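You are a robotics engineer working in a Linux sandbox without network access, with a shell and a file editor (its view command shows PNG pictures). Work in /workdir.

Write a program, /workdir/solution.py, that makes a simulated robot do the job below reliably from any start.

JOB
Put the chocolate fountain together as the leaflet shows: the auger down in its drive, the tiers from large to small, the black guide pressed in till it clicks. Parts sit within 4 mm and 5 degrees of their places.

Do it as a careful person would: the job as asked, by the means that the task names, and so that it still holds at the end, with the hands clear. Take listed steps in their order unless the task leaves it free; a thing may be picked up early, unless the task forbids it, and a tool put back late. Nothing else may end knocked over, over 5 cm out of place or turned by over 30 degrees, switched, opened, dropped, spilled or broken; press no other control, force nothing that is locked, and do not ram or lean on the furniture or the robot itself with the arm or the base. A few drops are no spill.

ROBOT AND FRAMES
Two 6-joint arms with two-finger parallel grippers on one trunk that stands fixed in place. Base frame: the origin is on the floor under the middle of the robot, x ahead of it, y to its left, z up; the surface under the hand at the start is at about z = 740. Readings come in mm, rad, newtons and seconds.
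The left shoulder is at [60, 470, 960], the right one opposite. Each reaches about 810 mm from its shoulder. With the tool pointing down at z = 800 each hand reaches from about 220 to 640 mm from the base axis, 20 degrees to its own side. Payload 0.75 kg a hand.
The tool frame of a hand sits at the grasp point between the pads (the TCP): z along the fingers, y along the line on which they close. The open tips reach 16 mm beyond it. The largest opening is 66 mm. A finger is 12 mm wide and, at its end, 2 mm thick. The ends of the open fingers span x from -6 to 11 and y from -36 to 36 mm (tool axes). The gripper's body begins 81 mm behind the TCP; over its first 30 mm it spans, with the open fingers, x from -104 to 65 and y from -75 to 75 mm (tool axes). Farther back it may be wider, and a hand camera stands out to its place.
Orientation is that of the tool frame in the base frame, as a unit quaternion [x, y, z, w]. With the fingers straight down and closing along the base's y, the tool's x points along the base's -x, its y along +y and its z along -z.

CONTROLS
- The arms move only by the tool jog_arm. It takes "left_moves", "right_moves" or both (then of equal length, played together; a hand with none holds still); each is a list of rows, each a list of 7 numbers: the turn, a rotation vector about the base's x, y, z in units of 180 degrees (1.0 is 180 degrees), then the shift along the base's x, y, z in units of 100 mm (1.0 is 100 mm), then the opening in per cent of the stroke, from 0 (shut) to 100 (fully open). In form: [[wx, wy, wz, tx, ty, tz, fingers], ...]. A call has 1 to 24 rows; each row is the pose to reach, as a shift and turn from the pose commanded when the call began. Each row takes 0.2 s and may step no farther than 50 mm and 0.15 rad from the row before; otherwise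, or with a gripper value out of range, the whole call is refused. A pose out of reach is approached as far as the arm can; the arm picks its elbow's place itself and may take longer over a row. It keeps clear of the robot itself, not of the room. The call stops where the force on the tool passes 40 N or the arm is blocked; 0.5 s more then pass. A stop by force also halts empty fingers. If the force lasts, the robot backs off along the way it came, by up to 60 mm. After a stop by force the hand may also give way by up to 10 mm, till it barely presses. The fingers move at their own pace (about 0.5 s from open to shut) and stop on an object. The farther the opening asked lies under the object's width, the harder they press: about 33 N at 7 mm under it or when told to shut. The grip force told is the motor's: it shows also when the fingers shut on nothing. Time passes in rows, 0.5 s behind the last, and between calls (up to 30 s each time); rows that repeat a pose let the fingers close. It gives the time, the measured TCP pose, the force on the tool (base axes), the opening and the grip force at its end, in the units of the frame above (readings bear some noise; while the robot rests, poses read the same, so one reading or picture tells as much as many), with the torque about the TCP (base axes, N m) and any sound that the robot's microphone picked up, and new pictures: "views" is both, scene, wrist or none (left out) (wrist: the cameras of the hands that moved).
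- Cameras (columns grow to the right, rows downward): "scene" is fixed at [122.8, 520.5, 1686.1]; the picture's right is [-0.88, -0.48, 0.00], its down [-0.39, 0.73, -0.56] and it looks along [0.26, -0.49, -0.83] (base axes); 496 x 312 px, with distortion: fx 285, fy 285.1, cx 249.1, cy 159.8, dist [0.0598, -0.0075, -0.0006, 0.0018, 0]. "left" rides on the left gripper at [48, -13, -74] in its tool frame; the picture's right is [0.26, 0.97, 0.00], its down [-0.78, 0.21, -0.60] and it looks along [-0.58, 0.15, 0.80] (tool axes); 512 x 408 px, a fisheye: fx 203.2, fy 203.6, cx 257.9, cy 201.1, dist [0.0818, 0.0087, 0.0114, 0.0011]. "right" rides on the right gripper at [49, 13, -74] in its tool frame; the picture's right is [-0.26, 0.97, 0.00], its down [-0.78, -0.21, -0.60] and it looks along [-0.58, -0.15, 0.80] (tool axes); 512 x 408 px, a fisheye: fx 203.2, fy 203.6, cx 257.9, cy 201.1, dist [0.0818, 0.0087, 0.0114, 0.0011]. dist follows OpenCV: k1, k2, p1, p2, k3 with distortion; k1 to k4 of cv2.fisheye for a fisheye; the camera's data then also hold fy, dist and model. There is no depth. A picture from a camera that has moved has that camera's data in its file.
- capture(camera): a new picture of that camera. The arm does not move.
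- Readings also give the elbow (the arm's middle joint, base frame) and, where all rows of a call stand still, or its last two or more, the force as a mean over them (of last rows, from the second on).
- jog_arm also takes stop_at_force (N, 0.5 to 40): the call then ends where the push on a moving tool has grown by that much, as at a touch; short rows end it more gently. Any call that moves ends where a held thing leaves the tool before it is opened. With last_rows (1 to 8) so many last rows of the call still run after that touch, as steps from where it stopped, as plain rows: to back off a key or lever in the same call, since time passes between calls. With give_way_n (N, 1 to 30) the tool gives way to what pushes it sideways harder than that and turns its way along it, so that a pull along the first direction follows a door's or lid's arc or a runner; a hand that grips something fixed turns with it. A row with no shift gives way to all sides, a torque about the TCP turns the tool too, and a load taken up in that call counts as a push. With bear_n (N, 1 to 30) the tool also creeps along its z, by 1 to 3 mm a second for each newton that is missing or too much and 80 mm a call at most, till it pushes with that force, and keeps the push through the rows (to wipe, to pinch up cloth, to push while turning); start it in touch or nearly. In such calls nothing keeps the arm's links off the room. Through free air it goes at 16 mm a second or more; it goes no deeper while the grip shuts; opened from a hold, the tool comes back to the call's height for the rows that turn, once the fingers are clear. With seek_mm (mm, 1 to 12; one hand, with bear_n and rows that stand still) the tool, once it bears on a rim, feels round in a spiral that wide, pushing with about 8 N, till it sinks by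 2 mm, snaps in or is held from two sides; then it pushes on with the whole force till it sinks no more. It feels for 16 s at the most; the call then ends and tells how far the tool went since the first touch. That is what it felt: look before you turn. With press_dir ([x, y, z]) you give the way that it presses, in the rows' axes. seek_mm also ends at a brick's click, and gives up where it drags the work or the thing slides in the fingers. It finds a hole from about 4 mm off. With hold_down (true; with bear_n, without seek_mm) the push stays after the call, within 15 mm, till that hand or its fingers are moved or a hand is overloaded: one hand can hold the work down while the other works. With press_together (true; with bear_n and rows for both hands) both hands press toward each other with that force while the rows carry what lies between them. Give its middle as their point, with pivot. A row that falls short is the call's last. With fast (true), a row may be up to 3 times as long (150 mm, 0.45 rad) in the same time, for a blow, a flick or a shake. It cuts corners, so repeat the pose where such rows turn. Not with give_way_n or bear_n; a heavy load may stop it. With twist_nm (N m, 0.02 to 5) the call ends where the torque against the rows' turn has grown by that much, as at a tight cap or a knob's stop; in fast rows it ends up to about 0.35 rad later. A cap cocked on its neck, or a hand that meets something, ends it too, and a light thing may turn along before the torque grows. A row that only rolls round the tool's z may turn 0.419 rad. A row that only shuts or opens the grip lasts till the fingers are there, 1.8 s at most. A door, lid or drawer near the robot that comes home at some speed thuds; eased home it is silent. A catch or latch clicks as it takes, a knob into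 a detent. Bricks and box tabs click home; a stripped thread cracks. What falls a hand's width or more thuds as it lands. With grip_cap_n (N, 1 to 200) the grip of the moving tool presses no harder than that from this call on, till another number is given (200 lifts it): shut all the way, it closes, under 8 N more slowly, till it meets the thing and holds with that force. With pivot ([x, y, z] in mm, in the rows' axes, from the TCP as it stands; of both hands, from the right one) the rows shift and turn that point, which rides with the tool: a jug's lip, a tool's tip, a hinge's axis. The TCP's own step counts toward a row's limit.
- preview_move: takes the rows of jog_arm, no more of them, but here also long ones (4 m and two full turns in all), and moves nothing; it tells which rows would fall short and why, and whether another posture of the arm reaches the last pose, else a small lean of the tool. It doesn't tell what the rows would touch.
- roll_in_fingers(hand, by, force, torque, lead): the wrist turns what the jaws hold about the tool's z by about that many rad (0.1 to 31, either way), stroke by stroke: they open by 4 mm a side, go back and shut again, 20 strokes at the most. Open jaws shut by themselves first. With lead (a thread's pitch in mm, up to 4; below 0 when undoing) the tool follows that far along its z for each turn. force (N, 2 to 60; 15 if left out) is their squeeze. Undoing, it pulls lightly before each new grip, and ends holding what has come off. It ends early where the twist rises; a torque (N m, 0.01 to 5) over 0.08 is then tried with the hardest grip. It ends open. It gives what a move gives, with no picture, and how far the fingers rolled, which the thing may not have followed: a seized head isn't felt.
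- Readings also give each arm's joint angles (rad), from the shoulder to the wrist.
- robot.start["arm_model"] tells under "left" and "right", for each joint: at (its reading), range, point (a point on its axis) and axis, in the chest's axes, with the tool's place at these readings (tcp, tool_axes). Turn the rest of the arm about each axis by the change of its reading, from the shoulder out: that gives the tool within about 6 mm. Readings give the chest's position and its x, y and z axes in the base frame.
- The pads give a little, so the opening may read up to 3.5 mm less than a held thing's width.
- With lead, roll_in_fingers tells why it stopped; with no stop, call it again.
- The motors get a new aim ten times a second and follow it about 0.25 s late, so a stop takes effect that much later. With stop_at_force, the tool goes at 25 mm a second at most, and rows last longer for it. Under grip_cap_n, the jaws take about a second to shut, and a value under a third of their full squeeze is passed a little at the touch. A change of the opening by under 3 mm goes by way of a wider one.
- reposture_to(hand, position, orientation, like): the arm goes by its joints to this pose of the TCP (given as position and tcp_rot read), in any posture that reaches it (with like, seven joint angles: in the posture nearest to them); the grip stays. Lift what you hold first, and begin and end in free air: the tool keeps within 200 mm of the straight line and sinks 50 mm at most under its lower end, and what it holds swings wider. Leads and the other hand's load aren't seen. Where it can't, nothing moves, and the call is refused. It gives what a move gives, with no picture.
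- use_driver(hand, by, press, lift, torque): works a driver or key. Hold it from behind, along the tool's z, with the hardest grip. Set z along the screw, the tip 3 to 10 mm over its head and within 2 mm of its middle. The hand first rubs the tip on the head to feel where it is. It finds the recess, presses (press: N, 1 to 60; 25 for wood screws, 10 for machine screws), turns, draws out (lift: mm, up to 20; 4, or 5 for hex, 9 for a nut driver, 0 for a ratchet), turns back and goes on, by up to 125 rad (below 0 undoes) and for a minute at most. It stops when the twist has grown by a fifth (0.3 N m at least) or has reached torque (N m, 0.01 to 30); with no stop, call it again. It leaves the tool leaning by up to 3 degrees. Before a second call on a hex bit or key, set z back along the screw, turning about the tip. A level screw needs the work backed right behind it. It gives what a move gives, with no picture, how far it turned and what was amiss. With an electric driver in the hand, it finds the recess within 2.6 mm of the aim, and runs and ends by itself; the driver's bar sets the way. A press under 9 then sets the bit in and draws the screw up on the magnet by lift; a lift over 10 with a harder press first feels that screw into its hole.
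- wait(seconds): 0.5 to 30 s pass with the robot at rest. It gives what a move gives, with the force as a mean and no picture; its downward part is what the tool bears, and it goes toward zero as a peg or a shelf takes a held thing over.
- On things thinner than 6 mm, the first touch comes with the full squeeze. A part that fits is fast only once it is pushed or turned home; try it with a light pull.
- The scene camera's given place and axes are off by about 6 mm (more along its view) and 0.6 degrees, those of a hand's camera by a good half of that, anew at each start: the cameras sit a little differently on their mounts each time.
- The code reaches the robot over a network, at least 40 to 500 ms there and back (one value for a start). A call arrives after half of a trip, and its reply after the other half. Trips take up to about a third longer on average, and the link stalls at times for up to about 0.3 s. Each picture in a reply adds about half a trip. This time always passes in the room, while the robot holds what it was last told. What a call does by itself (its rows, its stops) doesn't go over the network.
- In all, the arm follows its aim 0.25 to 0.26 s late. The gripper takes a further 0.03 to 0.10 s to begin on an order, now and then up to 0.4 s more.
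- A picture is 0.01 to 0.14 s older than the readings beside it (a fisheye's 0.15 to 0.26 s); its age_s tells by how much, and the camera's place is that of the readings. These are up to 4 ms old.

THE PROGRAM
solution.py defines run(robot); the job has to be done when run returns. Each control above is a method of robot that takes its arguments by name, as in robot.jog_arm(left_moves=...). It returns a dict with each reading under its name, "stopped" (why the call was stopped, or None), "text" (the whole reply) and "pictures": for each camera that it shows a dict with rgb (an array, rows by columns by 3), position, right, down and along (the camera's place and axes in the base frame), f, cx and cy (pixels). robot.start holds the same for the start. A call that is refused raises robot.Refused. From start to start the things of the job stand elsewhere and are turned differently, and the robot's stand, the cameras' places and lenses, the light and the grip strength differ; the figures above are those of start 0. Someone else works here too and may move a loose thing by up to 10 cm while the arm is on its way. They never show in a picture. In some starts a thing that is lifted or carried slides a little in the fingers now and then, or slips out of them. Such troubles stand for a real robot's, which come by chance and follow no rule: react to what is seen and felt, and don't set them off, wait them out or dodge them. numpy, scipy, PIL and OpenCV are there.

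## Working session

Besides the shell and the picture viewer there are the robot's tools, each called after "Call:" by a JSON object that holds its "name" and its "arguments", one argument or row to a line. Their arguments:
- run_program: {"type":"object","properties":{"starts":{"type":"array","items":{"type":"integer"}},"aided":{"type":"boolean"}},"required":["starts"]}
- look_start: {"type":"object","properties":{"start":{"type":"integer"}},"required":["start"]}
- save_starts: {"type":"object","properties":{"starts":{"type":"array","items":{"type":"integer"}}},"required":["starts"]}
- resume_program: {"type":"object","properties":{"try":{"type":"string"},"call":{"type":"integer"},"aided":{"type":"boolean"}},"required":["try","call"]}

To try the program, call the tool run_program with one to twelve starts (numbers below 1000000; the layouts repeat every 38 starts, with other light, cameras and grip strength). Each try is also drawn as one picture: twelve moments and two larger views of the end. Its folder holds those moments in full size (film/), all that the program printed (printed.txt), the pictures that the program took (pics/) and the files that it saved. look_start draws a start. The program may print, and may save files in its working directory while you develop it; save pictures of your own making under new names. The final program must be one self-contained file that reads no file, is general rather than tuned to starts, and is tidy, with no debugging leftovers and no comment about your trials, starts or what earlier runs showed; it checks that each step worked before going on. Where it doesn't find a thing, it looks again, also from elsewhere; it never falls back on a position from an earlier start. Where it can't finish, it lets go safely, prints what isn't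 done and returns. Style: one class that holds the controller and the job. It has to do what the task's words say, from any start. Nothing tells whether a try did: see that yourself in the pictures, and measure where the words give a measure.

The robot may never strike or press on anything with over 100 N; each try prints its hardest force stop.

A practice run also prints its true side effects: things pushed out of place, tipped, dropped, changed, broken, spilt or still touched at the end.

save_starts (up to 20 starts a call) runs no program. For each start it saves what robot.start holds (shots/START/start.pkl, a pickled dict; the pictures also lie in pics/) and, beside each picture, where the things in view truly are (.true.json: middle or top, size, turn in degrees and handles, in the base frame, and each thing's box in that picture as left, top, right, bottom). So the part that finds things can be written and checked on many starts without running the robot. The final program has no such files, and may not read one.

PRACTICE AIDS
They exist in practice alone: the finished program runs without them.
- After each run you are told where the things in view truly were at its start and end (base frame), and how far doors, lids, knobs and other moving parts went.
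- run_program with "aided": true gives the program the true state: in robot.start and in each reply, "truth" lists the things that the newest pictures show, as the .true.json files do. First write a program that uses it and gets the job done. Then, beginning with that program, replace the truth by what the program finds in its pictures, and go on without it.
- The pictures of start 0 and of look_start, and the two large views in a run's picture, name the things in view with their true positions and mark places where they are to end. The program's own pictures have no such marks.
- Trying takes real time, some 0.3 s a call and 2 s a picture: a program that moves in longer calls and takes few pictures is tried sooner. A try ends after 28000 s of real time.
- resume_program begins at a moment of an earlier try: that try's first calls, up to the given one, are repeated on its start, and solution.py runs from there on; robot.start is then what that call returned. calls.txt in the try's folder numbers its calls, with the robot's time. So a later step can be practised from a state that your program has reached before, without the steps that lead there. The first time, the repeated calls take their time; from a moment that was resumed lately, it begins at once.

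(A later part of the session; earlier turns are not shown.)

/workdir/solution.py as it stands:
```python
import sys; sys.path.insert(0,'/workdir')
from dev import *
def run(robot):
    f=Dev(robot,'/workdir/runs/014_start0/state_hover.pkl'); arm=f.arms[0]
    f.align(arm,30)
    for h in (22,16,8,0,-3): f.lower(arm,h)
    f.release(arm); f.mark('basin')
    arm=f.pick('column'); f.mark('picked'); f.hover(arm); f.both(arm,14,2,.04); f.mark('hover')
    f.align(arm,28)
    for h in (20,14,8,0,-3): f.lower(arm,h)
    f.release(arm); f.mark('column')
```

```bash
cd /workdir && ls && wc -l src/*.py lib.py dev.py solution.py && cat src/a_head.py src/b_shapes.py
```

```text
__pycache__
campose.pkl
dev.py
devlib.py
fing.py
fitlib.py
g1.py
g2.py
g3.py
g4.py
g5.py
g6.py
g7.py
geo.py
kin.py
lib.py
mont.py
pics
play.py
runs
shapefit.pkl
shapefit.py
sheet.py
shots
solution.py
src
start0
survey.py
t1.py
v
   80 src/a_head.py
   91 src/b_shapes.py
  214 src/c_vision.py
  107 src/d_arm.py
   32 src/e_parts.py
  181 src/f_control.py
   56 src/g_seeing.py
   67 src/h_handling.py
   49 lib.py
   79 dev.py
   11 solution.py
  967 total
"""Assemble the chocolate fountain with two soft arms, guided by the hand cameras."""
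from types import SimpleNamespace

import cv2
import numpy as np
from scipy.sparse.csgraph import shortest_path
from scipy.spatial import cKDTree
from scipy.spatial.transform import Rotation

UP = np.array([0.0, 0.0, 1.0])
EYE = np.eye(3)


def turn(vector):
    return Rotation.from_rotvec(np.array(vector, float)).as_matrix()


def turn_of(matrix):
    return Rotation.from_matrix(matrix).as_rotvec()


def length(v):
    return np.linalg.norm(v, axis=-1)


def unit(v):
    return v / (length(v)[..., None] + 1e-12)


def pose(rotation=EYE, position=(0, 0, 0)):
    """A 4 x 4 frame, or an array of them."""
    out = np.zeros(np.broadcast_shapes(np.shape(rotation)[:-2], np.shape(position)[:-1]) + (4, 4))
    out[..., :3, :3], out[..., :3, 3], out[..., 3, 3] = rotation, position, 1
    return out


def inverse(frame):
    return np.linalg.inv(frame)


def carry(frame, points):
    return np.asarray(points) @ frame[:3, :3].T + frame[:3, 3]


def local(frame, points):
    return (np.asarray(points) - frame[:3, 3]) @ frame[:3, :3]


def shifted(frame, shift):
    return pose(frame[..., :3, :3], frame[..., :3, 3] + shift)


def twisted(frame, twist):
    """The frame, shifted by twist[:3] and turned about its own origin by twist[3:]."""
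    return pose(turn(twist[..., 3:]) @ frame[:3, :3], frame[:3, 3] + twist[..., :3])


def twist_between(start, end):
    return np.r_[end[:3, 3] - start[:3, 3], turn_of(end[:3, :3] @ start[:3, :3].T)]


def twists(frame, axes, centre):
    """Columns of the twists of a frame that turns about the given axes through centre."""
    axes = np.atleast_2d(axes)
    return np.hstack([np.cross(axes, frame[:3, 3] - centre), axes]).T


def slides(directions):
    directions = np.atleast_2d(directions)
    return np.hstack([directions, 0 * directions]).T


def eased(steps):
    """A column of shares up to 1 that starts and ends gently and takes about so many full steps."""
    gaps = np.r_[0.3, 0.7, np.ones(max(int(np.ceil(steps)) - 2, 0)), 0.7, 0.3] if steps > 1 else np.ones(1)
    return (np.cumsum(gaps) / gaps.sum())[:, None]


def backed(tool, distance):
    return shifted(tool, -distance * tool[..., :3, 2])


# ---------------------------------------------------------------- the parts (mm)

AUGER_PITCH = 16.45


def solid(*rows, wires=None, hull=None):
    """A solid of revolution from rows of (radius, height, mark), going up its outside.

    Mark 1: the circle shows as a line; 0: only as a silhouette; -1: never; -2: nor does the next face.
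    `wires` gives further edges, `hull` a wider profile that holds them.
    """
    rows = np.array(rows, float)
    hull = rows[:, :2] if hull is None else np.array(hull, float)
    radius, height = hull.max(0)
    empty = np.ones((int(height) + 200, int(radius) + 100), np.uint8)
    cv2.fillPoly(empty, [np.rint(hull + [0, 100]).astype(np.int32)], 0)
    field = cv2.distanceTransform(empty, cv2.DIST_L2, 5)
    rims = [(r, z) for a, b in zip(hull, hull[1:]) for r, z in np.linspace(a, b, int(length(b - a) / 25) + 2)[1:]]
    skin = [(r * np.cos(a), r * np.sin(a), z, 2) for r, z in rims
            for a in np.linspace(0, 2 * np.pi, int(r / 6) + 3, endpoint=False)]
    return SimpleNamespace(
        profile=rows[:, :2], marks=rows[:, 2], wires=wires, radius=radius, height=height, middle=UP * height / 2,
        balls=np.array(skin), gap=lambda p: lookup(field, np.stack([length(p[..., :2]), p[..., 2] + 100], -1)))


def block(low, high, wires=None):
    middle, half = np.add(low, high) / 2, np.subtract(high, low) / 2
    return SimpleNamespace(profile=None, wires=wires, middle=middle,
                           gap=lambda p: length(np.maximum(np.abs(p - middle) - half, 0)))


def body(shape, frame):
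    return SimpleNamespace(shape=shape, frame=frame, free={}, support=0.0, count=0)


def tier(radius, height, bore):
    collar, shoulder = bore + 2.6, height - 15
    dome = [(collar + f * (radius - collar), g * shoulder, 0) for f, g in ((0.85, 0.395), (0.6, 0.735), (0.3, 0.95))]
    return solid((bore, shoulder - 2, -2), (radius - 1, 0, -2), (radius, 0.5, 1), *dome, (collar, shoulder, 1),
                 (collar, height, 1), (bore, height, 1), (bore, shoulder - 2, -1))


def flight_edges(eye):
    heights = np.arange(22, 168.6, AUGER_PITCH / 14)
    angles = 2 * np.pi * (heights - 164.5) / AUGER_PITCH
    points = np.c_[10.9 * np.cos(angles), 10.9 * np.sin(angles), heights]
    sideways = np.abs(np.cos(angles - np.arctan2(eye[1], eye[0]))) < 0.87
    return [(a, b) for a, b, clear in zip(points, points[1:], sideways) if clear]


def board_edges(eye):
    for axis, half, width in ((0, 180, 420), (1, 420, 180)):
        for side in (-1, 1):
            middle = side * width * EYE[1 - axis] - UP * (14 if side * eye[1 - axis] > width else 1)
            yield middle - (half - 25) * EYE[axis], middle + (half - 25) * EYE[axis]


def holder_edges(eye):
    corners = np.array([(30, 30, 0), (-30, 30, 0), (-30, -30, 0), (30, -30, 0), (30, 30, 0)], float)
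    for a, b in zip(corners, corners[1:]):
        yield a + 45 * UP, b + 45 * UP
        if (eye - a) @ (a + b) > 0:
            yield from ((a, b), (a, a + 45 * UP), (b, b + 45 * UP))


SHAPES = {
    "board": block((-180, -420, -14), (180, 420, 0), board_edges),
    "holder": block((-30, -30, 0), (30, 30, 45), holder_edges),
    "base": solid((0, 3, -2), (79.3, 3, 0), (71, 67.5, 0), (69.2, 72.6, 0), (60, 75, 1), (11, 75, 1), (11, 96, 0),
                  (10, 97, 0), (0, 97, -1),
                  hull=((0, 0), (89, 0), (89, 45), (73, 50), (70, 75), (11, 75), (11, 97), (0, 97))),
    "basin": solid((11.4, 0, -2), (61.6, 0, 0), (97.3, 37, 0), (96.8, 38, 1), (60.6, 2.5, 1), (13.3, 2.5, -1),
                   (13.3, 21.6, 0), (11.4, 21.6, 1), (11.4, 0, -1)),
    "column": solid((14, 0, -2), (24.8, 0, 0), (24.8, 75.5, 1), (21.8, 76, -1), (21.8, 116, 1), (18.8, 116.5, -1),
                    (18.8, 152.3, 1), (15.8, 153, -1), (15.8, 185.2, 1), (12.8, 185.2, 1), (12.8, 0, -1)),
    "auger": solid((0, 0, -2), (3.9, 0, 0), (3.9, 206.7, 0), (0, 206.7, -1), wires=flight_edges,
                   hull=((0, 0), (5, 0), (11, 20), (11, 169), (4, 169), (4, 207), (0, 207))),
    "large": tier(71.3, 40.7, 22.5),
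    "middle": tier(57.2, 36.7, 19.5),
    "small": tier(43.3, 33.5, 16.5),
    "crown": solid((16.5, 0, -2), (19.6, 0, 0), (19.6, 12.7, 0), (26.9, 16.7, 1), (26.9, 27.7, 1), (24.8, 27.7, 1),
                   (24.8, 18.8, 1), (12.9, 15, 1), (12.9, 12, -1), (16.5, 12, -1)),
    "guide": solid((5.3, 0, -2), (8, 0, 0), (8, 33.8, 1), (5.3, 33.8, 1), (5.3, 0, -1),
                   hull=((0, 0), (13, 0), (17, 10), (17, 13), (8, 13), (8, 34), (0, 34))),
}
SURROUNDINGS = (block((-900, -900, -99), (900, 900, -14)), block((225, -450, -14), (900, 200, 60)),
                block((245, -450, 60), (900, 200, 140)), block((270, -450, 140), (900, 200, 255)),
                block((-900, 640, -14), (900, 900, 900)))
PLATFORM = block((-300, -700, 0), (180, 700, 835))
```

```bash
cd /workdir && cat src/c_vision.py src/d_arm.py src/e_parts.py
```

```text
# ---------------------------------------------------------------- cameras and outline fitting

def project(shot, points):
    d = local(shot.frame, points)
    x, y, z, k = d[..., 0], d[..., 1], d[..., 2], shot.dist
    if shot.fisheye:
        r = np.hypot(x, y) + 1e-9
        t = np.minimum(np.arctan2(r, z), 1.5)
        t2 = t * t
        s = t * (1 + t2 * (k[0] + t2 * (k[1] + t2 * (k[2] + t2 * k[3])))) / r
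        u, v = x * s, y * s
    else:
        a, b = np.clip(x / np.maximum(z, 1), -1.5, 1.5), np.clip(y / np.maximum(z, 1), -1.5, 1.5)
        r2 = a * a + b * b
        s = 1 + r2 * (k[0] + r2 * (k[1] + r2 * k[4]))
        u = a * s + 2 * k[2] * a * b + k[3] * (r2 + 2 * a * a)
        v = b * s + k[2] * (r2 + 2 * b * b) + 2 * k[3] * a * b
    return np.stack([u, v], -1) * shot.focal + shot.centre


def make_shot(picture):
    axes = np.array([picture["right"], picture["down"], picture["along"]], float).T
    rgb = np.asarray(picture["rgb"])[..., :3]
    shot = SimpleNamespace(
        frame=pose(Rotation.from_matrix(axes).as_matrix(), picture["position"]), rgb=rgb,
        fisheye=picture.get("model") == "fisheye", dist=np.asarray(picture["dist"], float),
        focal=np.array([picture["f"], picture.get("fy", picture["f"])]),
        centre=np.array([picture["cx"], picture["cy"]]), free={})
    shot.image = cv2.GaussianBlur((rgb.astype(np.float32) / 255) ** 2.2, (0, 0), 0.6)
    rows, columns = np.mgrid[:rgb.shape[0], :rgb.shape[1]]
    inside = np.hypot(columns - shot.centre[0], rows - shot.centre[1]) < (246 if shot.fisheye else 1e4)
    shot.depth = np.pad(np.where(inside, 1e4, 0)[2:-2, 2:-2], 2).astype(np.float32)
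    return shot


def cover(shot, centres, radii):
    """Enter balls into a shot's map of how far it can see at each pixel."""
    eye = shot.frame[:3, 3]
    distances = length(centres - eye)
    for i in np.argsort(-distances):
        ray = (centres[i] - eye) / distances[i]
        if distances[i] > radii[i] + 12 and ray @ shot.frame[:3, 2] > 0.15:
            across = unit(np.cross(ray, shot.frame[:3, 1] + 1e-3))
            a = np.linspace(0, 2 * np.pi, 12, endpoint=False)[:, None]
            spread = np.tan(np.arcsin(radii[i] / distances[i]) + 0.012)
            ring = eye + ray + spread * (np.cos(a) * across + np.sin(a) * np.cross(ray, across))
            ball = cv2.fillConvexPoly(np.zeros(shot.depth.shape, np.uint8), np.rint(project(shot, ring)).astype(int), 1)
            np.minimum(shot.depth, distances[i], out=shot.depth, where=ball > 0)


def lookup(image, pixels):
    """The nearest pixels of an image; those outside take the value at its border."""
    ij = np.rint(pixels).astype(int)
    return image[np.clip(ij[..., 1], 0, image.shape[0] - 1), np.clip(ij[..., 0], 0, image.shape[1] - 1)]


def hidden(profile, points, eye):
    """Which points a solid of revolution hides from the eye (all in the solid's frame)."""
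    distance = length(eye - points)[:, None]
    d = (eye - points) / distance
    step = np.diff(profile, axis=0)
    dz = np.where(np.abs(step[:, 1]) < 1e-3, 1e-3, step[:, 1])
    u0, u1 = (points[:, 2:] - profile[:-1, 1]) / dz, d[:, 2:] / dz
    r0, r1 = profile[:-1, 0] + step[:, 0] * u0, step[:, 0] * u1
    a = (d[:, :2] ** 2).sum(1, keepdims=True) - r1 * r1 + 1e-12
    b = (points[:, :2] * d[:, :2]).sum(1, keepdims=True) - r0 * r1
    square = b * b - a * ((points[:, :2] ** 2).sum(1, keepdims=True) - r0 * r0)
    out = np.zeros(len(points), bool)
    for sign in (-1, 1):
        t = (sign * np.sqrt(np.maximum(square, 0)) - b) / a
        u = u0 + u1 * t
        out |= ((square > 0) & (t > 0.05) & (t < distance) & (u >= 0) & (u <= 1)).any(1)
    return out


def outline(shape, eye, step):
    """Points, tangents and outward normals of the edges that a shape shows to the eye."""
    found = [np.zeros((0, 9))]
    if shape.profile is not None:
        r, z = shape.profile.T
        along = unit(np.diff(shape.profile, axis=0))
        nr, nz = along[:, 1], -along[:, 0]
        reach, facing = np.hypot(*eye[:2]) + 1e-9, np.arctan2(eye[1], eye[0])
        level = nr * r[:-1] + nz * (z[:-1] - eye[2])
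        for i in range(len(r) - 1):
            if i and r[i] > 0.5 and shape.marks[i] >= 0:
                a = np.linspace(0, 2 * np.pi, max(10, int(2 * np.pi * r[i] / step)), endpoint=False)
                below, above = (nr[j] * reach * np.cos(a) > level[j] for j in (i - 1, i))
                a = a[(below != above) | (below & (shape.marks[i] > 0))] + facing
                c, s, m = np.cos(a), np.sin(a), unit(np.array([nr[i - 1] + nr[i], nz[i - 1] + nz[i]]))
                found.append(np.c_[r[i] * c, r[i] * s, z[i] + 0 * a, -s, c, 0 * a, m[0] * c, m[0] * s, m[1] + 0 * a])
            if abs(nr[i]) * reach > abs(level[i]) and shape.marks[i] > -2:
                count = int(round(np.hypot(r[i + 1] - r[i], z[i + 1] - z[i]) / step))
                f = np.tile((np.arange(count) + 0.5) / max(count, 1), 2)
                a = facing + np.repeat([-1, 1], count) * np.arccos(level[i] / (nr[i] * reach))
                c, s, radius = np.cos(a), np.sin(a), r[i] + f * (r[i + 1] - r[i])
                found.append(np.c_[radius * c, radius * s, z[i] + f * (z[i + 1] - z[i]), along[i, 0] * c,
                                   along[i, 0] * s, along[i, 1] + 0 * a, nr[i] * c, nr[i] * s, nz[i] + 0 * a])
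    for start, end in shape.wires(eye) if shape.wires else ():
        count = max(1, int(round(length(end - start) / step)))
        f = (np.arange(count)[:, None] + 0.5) / count
        found.append(np.c_[start + f * (end - start), np.tile(unit(end - start), (count, 1)), np.zeros((count, 3))])
    return np.split(np.vstack(found), 3, axis=1)


def visible_edges(shot, frame, body, bodies, spacing):
    """The edges of a body, standing at frame, that the shot can show."""
    eye = shot.frame[:3, 3]
    eye_in_body = local(frame, eye)
    distance = max(length(eye_in_body - body.shape.middle), 60)
    points, tangents, normals = outline(body.shape, eye_in_body, spacing * distance / shot.focal[0])
    lifted = carry(frame, points + 0.3 * normals)
    seen = lookup(shot.depth, project(shot, lifted)) > length(lifted - eye)
    for other in bodies:
        if other.shape.profile is not None and seen.any():
            seen[seen] = ~hidden(other.shape.profile, local(other.frame, lifted[seen]), local(other.frame, eye))
    return carry(frame, points[seen]), tangents[seen] @ frame[:3, :3].T


def edge_strength(shot, pixels, normals, offsets):
    """The change of light across each edge point at the given offsets along its normal, and its contrast."""
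    grid = np.r_[offsets[0] - 0.5, offsets, offsets[-1] + 0.5]
    line = pixels[:, None] + grid[None, :, None] * normals[:, None]
    side = (normals[:, ::-1] * [-1, 1])[:, None]
    colour = 0
    for k in (-1, 0, 1):
        at = (line + k * side).astype(np.float32)
        colour = colour + cv2.remap(shot.image, at[..., 0], at[..., 1], cv2.INTER_CUBIC,
                                    borderMode=cv2.BORDER_REPLICATE) / 3
    change = np.sqrt(((colour[:, 2:] - colour[:, :-2]) ** 2).mean(-1))
    return np.stack([change, change / (np.maximum(colour[:, 1:-1].mean(-1), 0) + 0.01) ** 0.7], -1)


def edge_tables(strength, offsets, spread):
    """For each edge point and offset: how well nearby image edges support it, and where they lie."""
    (middle, contrast), before, after = strength[:, 1:-1].transpose(2, 0, 1), strength[:, :-2, 0], strength[:, 2:, 0]
    weight = ((middle > before) & (middle >= after)) * contrast ** 2 / (contrast ** 2 + 0.08 ** 2)
    place = offsets[1:-1] + 0.5 * np.clip((after - before) / (2 * (2 * middle - before - after) + 1e-9), -0.5, 0.5)
    kernel = np.exp(-0.5 * ((offsets[1:-1, None] - offsets) / spread) ** 2)
    total = weight @ kernel
    return total / (total + 0.3) * 1.3, (weight * place) @ kernel / (total + 1e-9)


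def fit_outlines(shots, bodies, search=0.0, starts=150, spacing=3.0):
    """Move shots and bodies so that the bodies' edges lie on those of the pictures.

    Each has `free`, a dict of named 6 x n matrices: its twists per standard deviation of
    unknowns that it may share with others. `search` is the farthest shift tried, in pixels.
    Frames are changed in place; each body gets `support`, the share of its edges that was found.
    """
    things, slots, size = shots + bodies, {}, 0
    for thing in things:
        for name, columns in thing.free.items():
            if name not in slots:
                slots[name] = slice(size, size + columns.shape[1])
                size += columns.shape[1]
    bases, origins = {}, [thing.frame for thing in things]
    for thing in things:
        bases[id(thing)] = np.zeros((6, size))
        for name, columns in thing.free.items():
            bases[id(thing)][:, slots[name]] = columns
    x, information = np.zeros(size), np.eye(size)
    rounds = [(search, (4, 2.5, 1.5, 1))] * (search > 8) + [(min(search, 8), (2, 1.3, 0.9))] * (search > 0)
    for number, (span, spreads) in enumerate(rounds + [(0, (1.2, 0.8)), (0, (0.7, 0.6))]):
        offsets = np.arange(-np.ceil(span) - 4, np.ceil(span) + 4.1, 0.5)
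        rows, strengths, owners = [], [], []
        for shot in shots:
            for index, body in enumerate(bodies):
                if getattr(body, "only", None) not in (None, shot):
                    continue
                points, tangents = visible_edges(shot, body.frame, body, bodies, spacing * (1.5 if span > 8 else 1))
                if len(points) == 0:
                    continue
                pixels = project(shot, points)
                slope = np.stack([project(shot, points + 0.01 * e) - pixels for e in EYE], -1) / 0.01
                normals = unit(np.einsum("nij,nj->ni", slope, tangents))[:, ::-1] * [1, -1]
                g = np.einsum("ni,nij->nj", normals, slope)
                rows.append(np.c_[g, np.cross(points - body.frame[:3, 3], g)] @ bases[id(body)]
                            - np.c_[g, np.cross(points - shot.frame[:3, 3], g)] @ bases[id(shot)])
                strengths.append(edge_strength(shot, pixels, normals, offsets))
                owners.append(np.full(len(points), index))
        if not rows:
            owners, support = np.zeros(0, int), np.zeros((1, 0))
            break
        slope, strength, owners = np.vstack(rows), np.vstack(strengths), np.concatenate(owners)
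        steps = np.zeros((1, size))
        if span:
            steps = np.random.default_rng(number).normal(size=(starts // (number + 1), size))
            steps[0] = 0
            steps /= np.maximum(1, 1.3 * np.percentile(np.abs(steps @ slope.T), 90, axis=1) / span)[:, None]
        for spread in spreads:
            weights, places = edge_tables(strength, offsets, spread)
            share = 1 / (0.6 + spread) ** 2
            for _ in range(5):
                now = steps @ slope.T
                at = np.arange(len(slope)), np.clip(np.rint(2 * (now - offsets[0])).astype(int), 0, len(offsets) - 1)
                support = weights[at]
                information = slope.T @ (slope * (support.mean(0) * share + 1e-4)[:, None]) + np.eye(size)
                pull = (support * np.clip(places[at] - now, -2 * spread, 2 * spread) * share) @ slope - x - steps
                steps = steps + np.linalg.solve(information, pull.T).T * (1.3 if span else 1.0)
            order = np.argsort(0.5 * ((x + steps) ** 2).sum(1) - 0.5 * support.sum(1))
            steps, support = steps[order[:max(1, len(order) // 2)]], support[order]
        x = x + steps[0]
        for thing, origin in zip(things, origins):
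            thing.frame = twisted(origin, bases[id(thing)] @ x)
    for index, body in enumerate(bodies):
        body.count = int((owners == index).sum())
        body.support = float(support[0, owners == index].mean()) if body.count else 0.0
    spread = np.linalg.inv(information)
    return SimpleNamespace(value={name: x[at] for name, at in slots.items()},
                           spread={name: spread[at, at] for name, at in slots.items()},
                           score=float(support[0].sum() - x @ x))


# ---------------------------------------------------------------- the arms

UPPER_ARM, FOREARM, HAND = np.array([59.55, 0, 300]), 300.0, 199.7
JOINT_LOW = np.array([-2.9, -1.7, 0.42, -2.9, 0.2, -2.9])
JOINT_HIGH = np.array([2.9, 1.17, 3.0, 2.9, 2.1, 2.9])
LEVERS = np.array([600, 600, 450, 200, 220, 120])
JOINT_DOUBT = np.array([0.003, 0.004, 0.004, 0.008, 0.008, 0.008])
STROKE = 66.0


def spin(axis, angles):
    return turn(np.multiply.outer(angles, EYE[axis]).reshape(-1, 3)).reshape(np.shape(angles) + (3, 3))


def attitude(azimuth, pitch, roll=0.0):
    """The tool pitched up from straight down towards the azimuth, then rolled about its own z."""
    return spin(2, azimuth) @ spin(1, np.pi - np.asarray(pitch)) @ spin(2, roll)


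def chain(shoulder, q):
    """Elbow, wrist, joint axes and tool frame for any array of joint angles."""
    q = np.asarray(q)
    waist = spin(2, q[..., 0])
    elbow = shoulder + waist @ spin(1, q[..., 1]) @ UPPER_ARM
    fore = waist @ spin(1, q[..., 1] + q[..., 2]) @ spin(2, q[..., 3])
    wrist = elbow + FOREARM * fore[..., 2]
    hand = fore @ spin(1, q[..., 4]) @ spin(2, q[..., 5])
    axes = np.stack([waist[..., 2], waist[..., 1], waist[..., 1], fore[..., 2], fore[..., 1], hand[..., 2]], -2)
    return SimpleNamespace(elbow=elbow, wrist=wrist, axes=axes, tool=pose(hand, wrist + HAND * hand[..., 2]),
                           pivots=np.stack([shoulder + 0 * elbow] * 2 + [elbow] + [wrist] * 3, -2))


def joints_for(shoulder, tool):
    """Joint angles for any array of tool frames; NaN where the wrist is out of reach."""
    d = tool[..., :3, 3] - HAND * tool[..., :3, 2] - shoulder
    upper, bend = np.linalg.norm(UPPER_ARM), np.arctan2(UPPER_ARM[0], UPPER_ARM[2])
    c = ((d * d).sum(-1) - upper ** 2 - FOREARM ** 2) / (2 * upper * FOREARM)
    waist, elbow = np.arctan2(d[..., 1], d[..., 0]), np.arccos(np.clip(c, -1, 1))
    lift = (np.arctan2(np.hypot(d[..., 0], d[..., 1]), d[..., 2])
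            - np.arctan2(FOREARM * np.sin(elbow), upper + FOREARM * np.cos(elbow)))
    m = np.swapaxes(spin(2, waist) @ spin(1, lift + elbow), -1, -2) @ tool[..., :3, :3]
    q = np.stack([waist, lift - bend, elbow + bend, np.arctan2(m[..., 1, 2], m[..., 0, 2]),
                  np.arccos(np.clip(m[..., 2, 2], -1, 1)), np.arctan2(m[..., 2, 1], -m[..., 2, 0])], -1)
    return np.where((np.abs(c) < 1)[..., None], q, np.nan)


def joint_room(q):
    """How far the joints are from their nearest limit; negative where they cannot be taken."""
    return np.nan_to_num(np.minimum(q - JOINT_LOW, JOINT_HIGH - q).min(-1), nan=-1.0)


def joint_twists(links, point):
    """How a frame at this point moves with each joint, as columns."""
    return np.hstack([np.cross(links.axes, point - links.pivots), links.axes]).T


def joint_slack(shoulder, q):
    """How far each joint sags under its load, and how far its command must lead to make it slip."""
    links = chain(shoulder, q)
    centres = np.stack([shoulder + 0.75 * (links.elbow - shoulder), links.elbow + 0.62 * (links.wrist - links.elbow),
                        links.wrist + links.tool[..., :3, :3] @ [-8, 0, 85]], -2)
    weights = np.array([[1, 1, 1]] * 2 + [[0, 1, 1]] + [[0, 0, 1]] * 3) * [7.75, 7.26, 7.06]
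    moments = weights @ centres - weights.sum(1)[:, None] * links.pivots
    torque = (np.cross(moments, -UP) * links.axes).sum(-1) / 1000
    sag = [0, 4.5, 7, 0, 2, 0] + torque * [0, 3, 0, 10, 0, 0]
    play = [2.3, 10, 6, 2.5, 4.5, 3.5] + np.abs(torque) * [0, 1.6, 0, 0, 0, 0]
    return sag / 1000, play / 1000


def finger_balls():
    """Balls (x, y, z, radius) that fill the finger on the +y side, y counted from its pad."""
    balls = []
    for z in (14, 10.5, 7, 3, -2, -8, -15, -23, -33, -45, -59, -73):
        half = np.interp(z, [-81, -60, -50, 16], [22, 23, 27, 5])
        inner, outer = np.interp(z, [-55, 16], [7.5, 0]), np.interp(z, [-81, -42, 16], [30, 26, 2])
        radius = max(0.55 * (outer - inner), 2)
        reach = max(half - 0.85 * radius, 0)
        balls += [(3 + x, (inner + outer) / 2, z - 1, radius) for x in np.linspace(-reach, reach, 4 if z > -20 else 3)]
    return np.array(balls + [(21, y, -47, 11) for y in (10, 15, 20)])


FINGER_BALLS = finger_balls()
FINGER_EDGES = np.array([[(0.2, -1.3, 9.5), (-20.7, 4.5, -48.6)], [(9.5, 0, 15.5), (16.1, 14.2, -17.4)]])
PALM_BALLS = np.array([(x, y, -95, 18) for x in (-8, 21) for y in (-62, -37, -12, 12, 37, 62)]
                      + [(0, 0, z, 33) for z in (-125, -160, -195)]
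                      + [(x, 0, -123, 29) for x in (-45, -75, -103)] + [(40, 0, -100, 22)], float)


def hand_balls(arm, width):
    finger = FINGER_BALLS + [0, width / 2, 0, 0]
    return np.vstack([finger, finger * [1, -1, 1, 1], PALM_BALLS, [(55, -15 * arm.side, -82, 13)]])


def arm_balls(arm, q, width, load=None):
    """Centres and radii of balls that fill the arm at any array of joint angles, with those of a load."""
    links, f = chain(arm.shoulder, q), np.linspace(0, 1, 8)[:, None]
    hand = hand_balls(arm, width) if load is None else np.vstack([hand_balls(arm, width), load])
    elbow, wrist = links.elbow[..., None, :], links.wrist[..., None, :]
    centres = [arm.shoulder + f[3:-1] * (elbow - arm.shoulder), elbow + f * (wrist - elbow),
               hand[:, :3] @ np.swapaxes(links.tool[..., :3, :3], -1, -2) + links.tool[..., None, :3, 3]]
    return np.concatenate(centres, -2), np.r_[[45] * 5, [36] * 7, hand[:, 3]]


def load_balls(shape, grip):
    return np.c_[carry(grip, shape.balls[:, :3]), shape.balls[:, 3]]


# ---------------------------------------------------------------- how each part is held and where it goes

def handling(grasp, depth, pitches, width, opening, on, seat, entry, mouth, rolls=(0,)):
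    """How a part is held and fitted.

    The fingers close on the point `grasp` (radius, height), `depth` beyond the TCP, where the part is `width` thick.
    It sits `seat` above the foot of the part it goes `on`, and is threaded onto it from `entry` above that seat,
    by its opening at the height `mouth`.
    """
    holds = []
    for pitch in np.radians(pitches):
        for roll in np.radians(rolls):
            rotation = attitude(0.0, pitch, roll)
            holds.append(pose(rotation, [-grasp[0], 0, grasp[1]] - rotation @ [PAD_MIDDLE, 0, depth]))
    return SimpleNamespace(holds=np.array(holds), width=width, opening=opening, on=on, seat=seat, entry=entry,
                           mouth=UP * mouth, pinch=np.array([PAD_MIDDLE, 0, depth]))


PAD_MIDDLE = 3.0
PARTS = {
    "basin": handling((86, 26), 4, [44], 2, 26, "base", 75, 22, 0, rolls=(90, -90)),
    "column": handling((0, 137), 2, [45, 55, 65, 75, 85], 37.6, 66, "basin", 2, 20, 0),
    "auger": handling((0, 199), 8, [75, 85, 95, 105], 8, 36, "column", 5, 180, 0),
    "large": handling((0, 37.7), 4, [45, 53, 60, 66], 50.2, 66, "column", 52, 138, 23),
    "middle": handling((0, 33.7), 4, [45, 53, 60, 65], 44.2, 66, "column", 96.5, 97, 19),
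    "small": handling((0, 30.5), 4, [45, 53, 60, 64], 38.2, 62, "column", 136, 61, 16),
    "crown": handling((0, 25), 4, [45, 53, 60], 53.8, 66, "column", 173, 40, 0),
    "guide": handling((0, 29), 7, [45, 53, 60], 16, 40, "crown", 6, 35, 0),
}
AZIMUTHS = np.radians(np.arange(-180, 180, 7.5))
```

```bash
cd /workdir && cat src/f_control.py src/g_seeing.py src/h_handling.py
```

```text
class Trouble(Exception):
    """A step that did not go as planned."""


class Fountain:
    """The controller of both arms and the job that they do."""

    def __init__(self, robot):
        self.robot, self.things, self.random = robot, {}, np.random.default_rng(0)
        self.arms = [SimpleNamespace(name=name, side=side, offset=np.zeros(6), lead=np.zeros((2, 6)), aim=None,
                                     shoulder=np.add(robot.start["chest position"], [60, 470 * side, 0]),
                                     opening=STROKE, held=None, grip=None)
                     for name, side in (("left", 1), ("right", -1))]
        self.note(robot.start)
        for arm in self.arms:
            arm.mount = inverse(self.tool(arm)) @ make_shot(robot.start["pictures"][arm.name]).frame

    # ------------------------------------------------------------ readings and motion

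    def note(self, reply):
        """Take over the readings of a reply; the tool's pose refines the coarse joint angles."""
        weights = np.array([4e-3] * 3 + [0.5] * 3)
        for arm in self.arms:
            signs = np.array([-arm.side, 1, 1, -arm.side, 1, -arm.side])
            q = np.delete(reply[f"{arm.name}_joint angles"], 2) * signs
            told = pose(Rotation.from_quat(reply[f"{arm.name}_tcp_rot"]).as_matrix(), reply[f"{arm.name}_position"])
            links = chain(arm.shoulder, q)
            slope = weights[:, None] * joint_twists(links, links.tool[:3, 3])
            miss = weights * twist_between(links.tool, told)
            arm.read = q + np.linalg.solve(slope.T @ slope + np.eye(6), slope.T @ miss)
            arm.width = reply[f"{arm.name}_gripper_width"]
            arm.force = np.array(reply[f"{arm.name}_wrist_force"])
        return reply

    def joints(self, arm):
        return arm.read + arm.offset

    def tool(self, arm):
        return chain(arm.shoulder, self.joints(arm)).tool

    def other(self, arm):
        return self.arms[arm is self.arms[0]]

    def send(self, arm, aims, **options):
        """Command a row for each of these joint aims, with more rows where a step would be too long."""
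        if arm.aim is None:
            here = chain(arm.shoulder, arm.read).tool
            self.note(self.robot.reposture_to(hand=arm.name, position=here[:3, 3].tolist(),
                                              orientation=Rotation.from_matrix(here[:3, :3]).as_quat().tolist()))
            arm.aim = joints_for(arm.shoulder, here)
        rows, last = [], arm.aim
        for aim in aims:
            step = twist_between(*chain(arm.shoulder, [last, aim]).tool)
            count = int(max(length(step[:3]) / 47, length(step[3:]) / 0.14)) + 1
            rows.extend(np.linspace(last, aim, count + 1)[1:])
            last = aim
        for batch in np.array_split(rows, (len(rows) + 23) // 24):
            origin, *frames = chain(arm.shoulder, np.vstack([arm.aim, batch])).tool
            steps = np.array([twist_between(origin, frame) for frame in frames])
            moves = np.c_[steps[:, 3:] / np.pi, steps[:, :3] / 100, np.full(len(steps), arm.opening * 100 / STROKE)]
            reply = self.note(self.robot.jog_arm(**{f"{arm.name}_moves": moves.tolist()}, **options))
            arm.aim = batch[-1]
            if reply["stopped"]:
                arm.aim = None
                break
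        return reply

    def drive(self, arm, path, learn=True, **options):
        """Follow a path of true joint angles, leading each joint by its sag and its friction."""
        aims, at, joints = [], arm.read, np.arange(6)
        for want in np.asarray(path) - arm.offset:
            way = np.where(np.abs(want - at) * LEVERS > 0.25, np.sign(want - at), 0)
            sag, play = joint_slack(arm.shoulder, want)
            side = (way > 0).astype(int)
            lead = way * (play + arm.lead[side, joints])
            aims.append(want - sag + lead)
            at = np.where(way != 0, want, at)
        reply = self.send(arm, aims + [aims[-1]] * 2 + [aims[-1] - 0.6 * lead], **options)
        if reply["stopped"]:
            raise Trouble(f"the {arm.name} arm was stopped: {reply['stopped']}")
        if learn:
            miss = np.clip(way * (want - arm.read), -0.008, 0.008)
            arm.lead[side, joints] = np.clip(arm.lead[side, joints] + 0.3 * miss, -0.008, 0.012)

    def line(self, arm, goal, step=20.0, learn=True):
        """Move the tool straight to the goal frame."""
        start = self.tool(arm)
        twist = twist_between(start, goal)
        shares = eased(max(length(twist[:3]), 250 * length(twist[3:])) / step)
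        path = joints_for(arm.shoulder, twisted(start, shares * twist))
        if joint_room(path).min() < -0.12 or np.abs(np.diff(np.vstack([self.joints(arm), path]), axis=0)).max() > 1:
            raise Trouble(f"the {arm.name} arm cannot follow a straight line there")
        self.drive(arm, path, learn)

    def settle(self, arm, goal, point=np.zeros(3), within=1.0, tries=5):
        """Bring a point that rides with the tool to where the goal frame puts it, by small turns of the joints."""
        for _ in range(tries):
            links = chain(arm.shoulder, self.joints(arm))
            here = carry(links.tool, point)
            miss = np.r_[carry(goal, point) - here, twist_between(links.tool, goal)[3:]]
            if length(miss[:3]) < within and length(miss[3:]) < 0.02:
                break
            weights = np.array([1, 1, 1, 25, 25, 25]) * (1 if length(miss[3:]) < 0.02 else np.repeat([1, 6], 3))
            slope = weights[:, None] * joint_twists(links, here)
            turns = np.linalg.solve(slope.T @ slope + 1500 * np.eye(6), slope.T @ (weights * miss))
            self.drive(arm, [self.joints(arm) + turns])

    def set_fingers(self, arm, opening, **options):
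        arm.opening = float(np.clip(opening, 0, STROKE))
        self.send(arm, [arm.aim if arm.aim is not None else arm.read] * 3, **options)

    # ------------------------------------------------------------ keeping clear

    def load(self, arm):
        return None if arm.held is None else load_balls(self.things[arm.held].shape, arm.grip)

    def clearance(self, arm, q, width, load=None, skip=(), others=None):
        """The least gap between the arm and everything else, for any array of joint angles.

        `others` are the postures of the other arm to keep clear of; by default its present one.
        """
        centres, radii = arm_balls(arm, np.nan_to_num(q), width, load)
        board = local(self.things["board"].frame, centres)
        gaps = np.min([PLATFORM.gap(centres)] + [shape.gap(board) for shape in SURROUNDINGS], 0)
        for name, thing in self.things.items():
            if name not in skip and all(name != a.held for a in self.arms):
                gaps = np.minimum(gaps, thing.shape.gap(local(thing.frame, centres)))
        other = self.other(arm)
        for posture in [self.joints(other)] if others is None else others:
            places, sizes = arm_balls(other, posture, other.width, self.load(other))
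            distances, nearest = cKDTree(places).query(centres, k=3, distance_upper_bound=130)
            gaps = np.minimum(gaps, (distances - np.r_[sizes, 0][nearest]).min(-1) - 8)
        return np.where(joint_room(q) > -0.12, (gaps - radii).min(-1), -99)

    def route(self, arm, goal, margin=25.0):
        """Corners of a path in joint space that keeps clear of everything and keeps a held part upright."""
        start, width, load = self.joints(arm), max(arm.width, 0), self.load(arm)
        first, last = chain(arm.shoulder, [start, goal]).tool
        end_gaps = np.minimum(self.clearance(arm, [start, goal], width, load), margin) - 2

        def passable(a, b):
            path = np.linspace(a, b, int(length((b - a) * LEVERS) / 18) + 3)
            tools = chain(arm.shoulder, path).tool
            need = np.minimum(end_gaps[0] + 0.2 * length(tools[:, :3, 3] - first[:3, 3]),
                              end_gaps[1] + 0.2 * length(tools[:, :3, 3] - last[:3, 3]))
            upright = np.maximum(tools[:, 2, :3] @ first[2, :3], tools[:, 2, :3] @ last[2, :3]).min()
            level = load is None or upright > min(0.93, np.sqrt(0.5 + 0.5 * first[2, :3] @ last[2, :3]) - 0.03)
            return level and (self.clearance(arm, path, width, load) >= np.minimum(need, margin)).all()

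        for count, spread in ((60, 50), (150, 90), (400, 130)):
            shares = np.clip(self.random.uniform(-0.3, 1.3, (count, 1)), 0, 1)
            tools = twisted(first, shares * twist_between(first, last))
            shifts = spread * (self.random.normal(size=(count, 3)) + [-0.3, 0, 1.2])
            nodes = joints_for(arm.shoulder, pose(spin(2, self.random.normal(size=count) * spread / 200)
                                                  @ tools[:, :3, :3], tools[:, :3, 3] + shifts))
            nodes = nodes[joint_room(nodes) > 0.05]
            nodes = np.vstack([start, goal, nodes[self.clearance(arm, nodes, width, load) > margin + 5]])
            costs, checked = length((nodes[:, None] - nodes) * LEVERS) + 40, set()
            for _ in range(2 * count):
                before = shortest_path(costs, indices=1, return_predecessors=True, method="D")[1]
                if before[0] < 0:
                    break
                order = [0]
                while order[-1] != 1:
                    order.append(before[order[-1]])
                for a, b in zip(order, order[1:]):
                    if (a, b) not in checked and not passable(nodes[a], nodes[b]):
                        costs[a, b] = costs[b, a] = 0
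                        break
                    checked.add((a, b))
                else:
                    return nodes[order]
        raise Trouble(f"no free way for the {arm.name} arm")

    def travel(self, arm, goal):
        corners = self.route(arm, goal)
        step = 42 if arm.held is None else 32
        self.drive(arm, np.vstack([a + (b - a) * eased(length((b - a) * LEVERS) / step)
                                   for a, b in zip(corners, corners[1:])]))

    # ------------------------------------------------------------ looking

    def calibrate_mount(self, arm):
        """Find where the camera really sits on the hand, from the edges of the open fingers."""
        shot = make_shot(self.robot.start["pictures"][arm.name])
        shot.frame, shot.free = arm.mount, {"mount": np.diag([3, 3, 3, 0.004, 0.004, 0.004])}
        edges = FINGER_EDGES + [0, arm.width / 2, 0]
        fingers = body(block((0, 0, 0), (0, 0, 0), lambda eye: np.vstack([edges, edges * [1, -1, 1]])), pose())
        fit_outlines([shot], [fingers], 22, 200)
        if fingers.support > 0.7:
            arm.mount = shot.frame

    def shoot(self, arm):
        shot = make_shot(self.robot.capture(camera=arm.name)["pictures"][arm.name])
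        shot.arm, shot.read, shot.frame = arm, arm.read, self.tool(arm) @ arm.mount
        for each in self.arms:
            cover(shot, *arm_balls(each, self.joints(each), each.width))
        cover(shot, carry(self.tool(arm), [(24, y, -95) for y in range(-72, 73, 6)]), np.full(25, 12.0))
        return shot

    def photograph(self, *arms):
        self.note(self.robot.wait(seconds=0.5))
        return [self.shoot(arm) for arm in arms]

    def measure(self, shots, doubts, search=8.0, drift=1.0):
        """Fit the arms' joint offsets, and the things named in doubts (mm across, mm up, rad), to the shots."""
        sigma = drift * JOINT_DOUBT
        for number, shot in enumerate(shots):
            links = chain(shot.arm.shoulder, shot.read + shot.arm.offset)
            shot.frame = links.tool @ shot.arm.mount
            shot.free = {shot.arm.name: joint_twists(links, shot.frame[:3, 3]) * sigma,
                         number: np.diag([0.4, 0.4, 0.4, 0.002, 0.002, 0.002])}
        for name, thing in self.things.items():
            across, up, lean = doubts.get(name, (0.7, 0.3, 0))
            thing.free, centre = {}, carry(thing.frame, thing.shape.middle)
            for arm in self.arms:
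                if arm.held == name:
                    links = chain(arm.shoulder, self.joints(arm))
                    thing.frame, centre = links.tool @ arm.grip, links.tool[:3, 3]
                    thing.free[arm.name] = joint_twists(links, thing.frame[:3, 3]) * sigma
            tilts = [UP] if thing.shape.profile is None else thing.frame[:3, :2].T
            thing.free[name] = np.c_[slides(np.diag([across, across, up])), lean * twists(thing.frame, tilts, centre)]
        before = {name: thing.frame for name, thing in self.things.items()}
        result = fit_outlines(shots, list(self.things.values()), search)
        for name, thing in self.things.items():
            thing.seen = thing.frame
            if name not in doubts:
                thing.frame = before[name]
        for arm in self.arms:
            arm.offset = arm.offset + sigma * result.value.get(arm.name, 0)
            if arm.held:
                thing = self.things[arm.held]
                arm.grip = inverse(self.tool(arm)) @ thing.seen if arm.held in doubts else arm.grip
                thing.frame = self.tool(arm) @ arm.grip
        return result

    # ------------------------------------------------------------ choosing postures

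    def rate(self, arm, tools, width, load=None, skip=(), others=()):
        """The cost of sequences of tool frames (..., steps, 4, 4); infinite where they cannot be followed."""
        q = joints_for(arm.shoulder, tools)
        room, swing = joint_room(q).min(-1), np.abs(np.diff(np.nan_to_num(q), axis=-2)).max((-1, -2))
        gap = np.zeros(room.shape)
        possible = (room > 0) & (swing < 0.8)
        if possible.any():
            gap[possible] = self.clearance(arm, q[possible], width, load, skip, others).min(-1)
        with np.errstate(divide="ignore"):
            return np.where(gap > 4, 0.1 / (np.minimum(room, 0.5) + 0.05) + 15 / np.minimum(gap, 35) + swing, np.inf)

    def pick_costs(self, arm, name, frame):
        """Tool frames and costs, by hold and azimuth, for taking a part that stands at frame."""
        tools = frame @ pose(spin(2, AZIMUTHS)) @ PARTS[name].holds[:, None]
        steps = np.stack([backed(tools, 65), backed(tools, 30), tools, shifted(tools, 50 * UP)], -3)
        return tools, self.rate(arm, steps, PARTS[name].opening, skip=(name, "board"))

    def place_costs(self, arm, name, frame, holds, rise):
        """The same for lowering a part to frame from `rise` above, and letting go."""
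        tools = frame @ pose(spin(2, AZIMUTHS)) @ holds[:, None]
        steps = [shifted(tools, height * UP) for height in np.linspace(rise, 0, 4)] + [backed(tools, 45)]
        return tools, self.rate(arm, np.stack(steps, -3), PARTS[name].width + 14, skip=(name, "board"))

    def seat(self, name):
        return self.things[PARTS[name].on].frame @ pose(EYE, PARTS[name].seat * UP)

    def viewpoint(self, arm, points, others=None, across=None):
        """The posture from which the arm's camera best shows these points, if given across a direction."""
        count, middle = 1500, points.mean(0)
        towards = np.arctan2(*(middle - arm.shoulder)[1::-1]) + self.random.normal(size=count) * 0.6
        dip, distance = self.random.uniform(0.1, 0.9, count), self.random.uniform(130, 330, count)
        sight = attitude(towards, np.pi / 2 - dip, self.random.uniform(-2, 2, count))
        eyes, rotations = middle - distance[:, None] * sight[..., 2], sight @ spin(1, self.random.uniform(0, 0.3, count))
        q = joints_for(arm.shoulder, pose(rotations, eyes - rotations @ arm.mount[:3, 3]))
        cost = distance / 100 + 2 * np.abs(dip - 0.45) + 0.002 * length((q - self.joints(arm)) * LEVERS)
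        if across is not None:
            cost += 3 * (np.cos(towards) * across[0] + np.sin(towards) * across[1]) ** 2
        rays = unit(np.einsum("nki,nij->nkj", points - eyes[:, None], rotations))
        framed = (np.abs(rays[..., 1]) < 0.6) & (rays[..., 0] > -0.33) & (rays[..., 0] < 0.15)
        cost = np.where(joint_room(q) > 0.03, cost + 4 * (1 - framed.mean(1)), np.inf)
        best = np.argsort(cost)[:120]
        best = best[np.isfinite(cost[best])]
        best = best[self.clearance(arm, q[best], arm.width, others=others) > 28]
        balls, radii = arm_balls(self.other(arm), self.joints(self.other(arm)), self.other(arm).width)
        for i in best:
            rays = points - eyes[i]
            along = np.clip((balls - eyes[i]) @ rays.T / length(rays) ** 2, 0, 1)
            blocked = (length(eyes[i] + along[..., None] * rays - balls[:, None]) < radii[:, None]).any(0)
            cost[i] += 4 * blocked.mean()
        return [q[i] for i in best[np.argsort(cost[best])][:4]]

    def watch(self, arm, points, others=None, across=None):
        for q in self.viewpoint(arm, points, others, across):
            try:
                self.travel(arm, q)
                return True
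            except Trouble:
                continue
        return False

    def park(self, arm):
        rest = joints_for(arm.shoulder, pose(attitude(-0.4 * arm.side, 0.45), arm.shoulder + [270, -70 * arm.side, 170]))
        if length((rest - self.joints(arm)) * LEVERS) > 40:
            self.travel(arm, rest)
```

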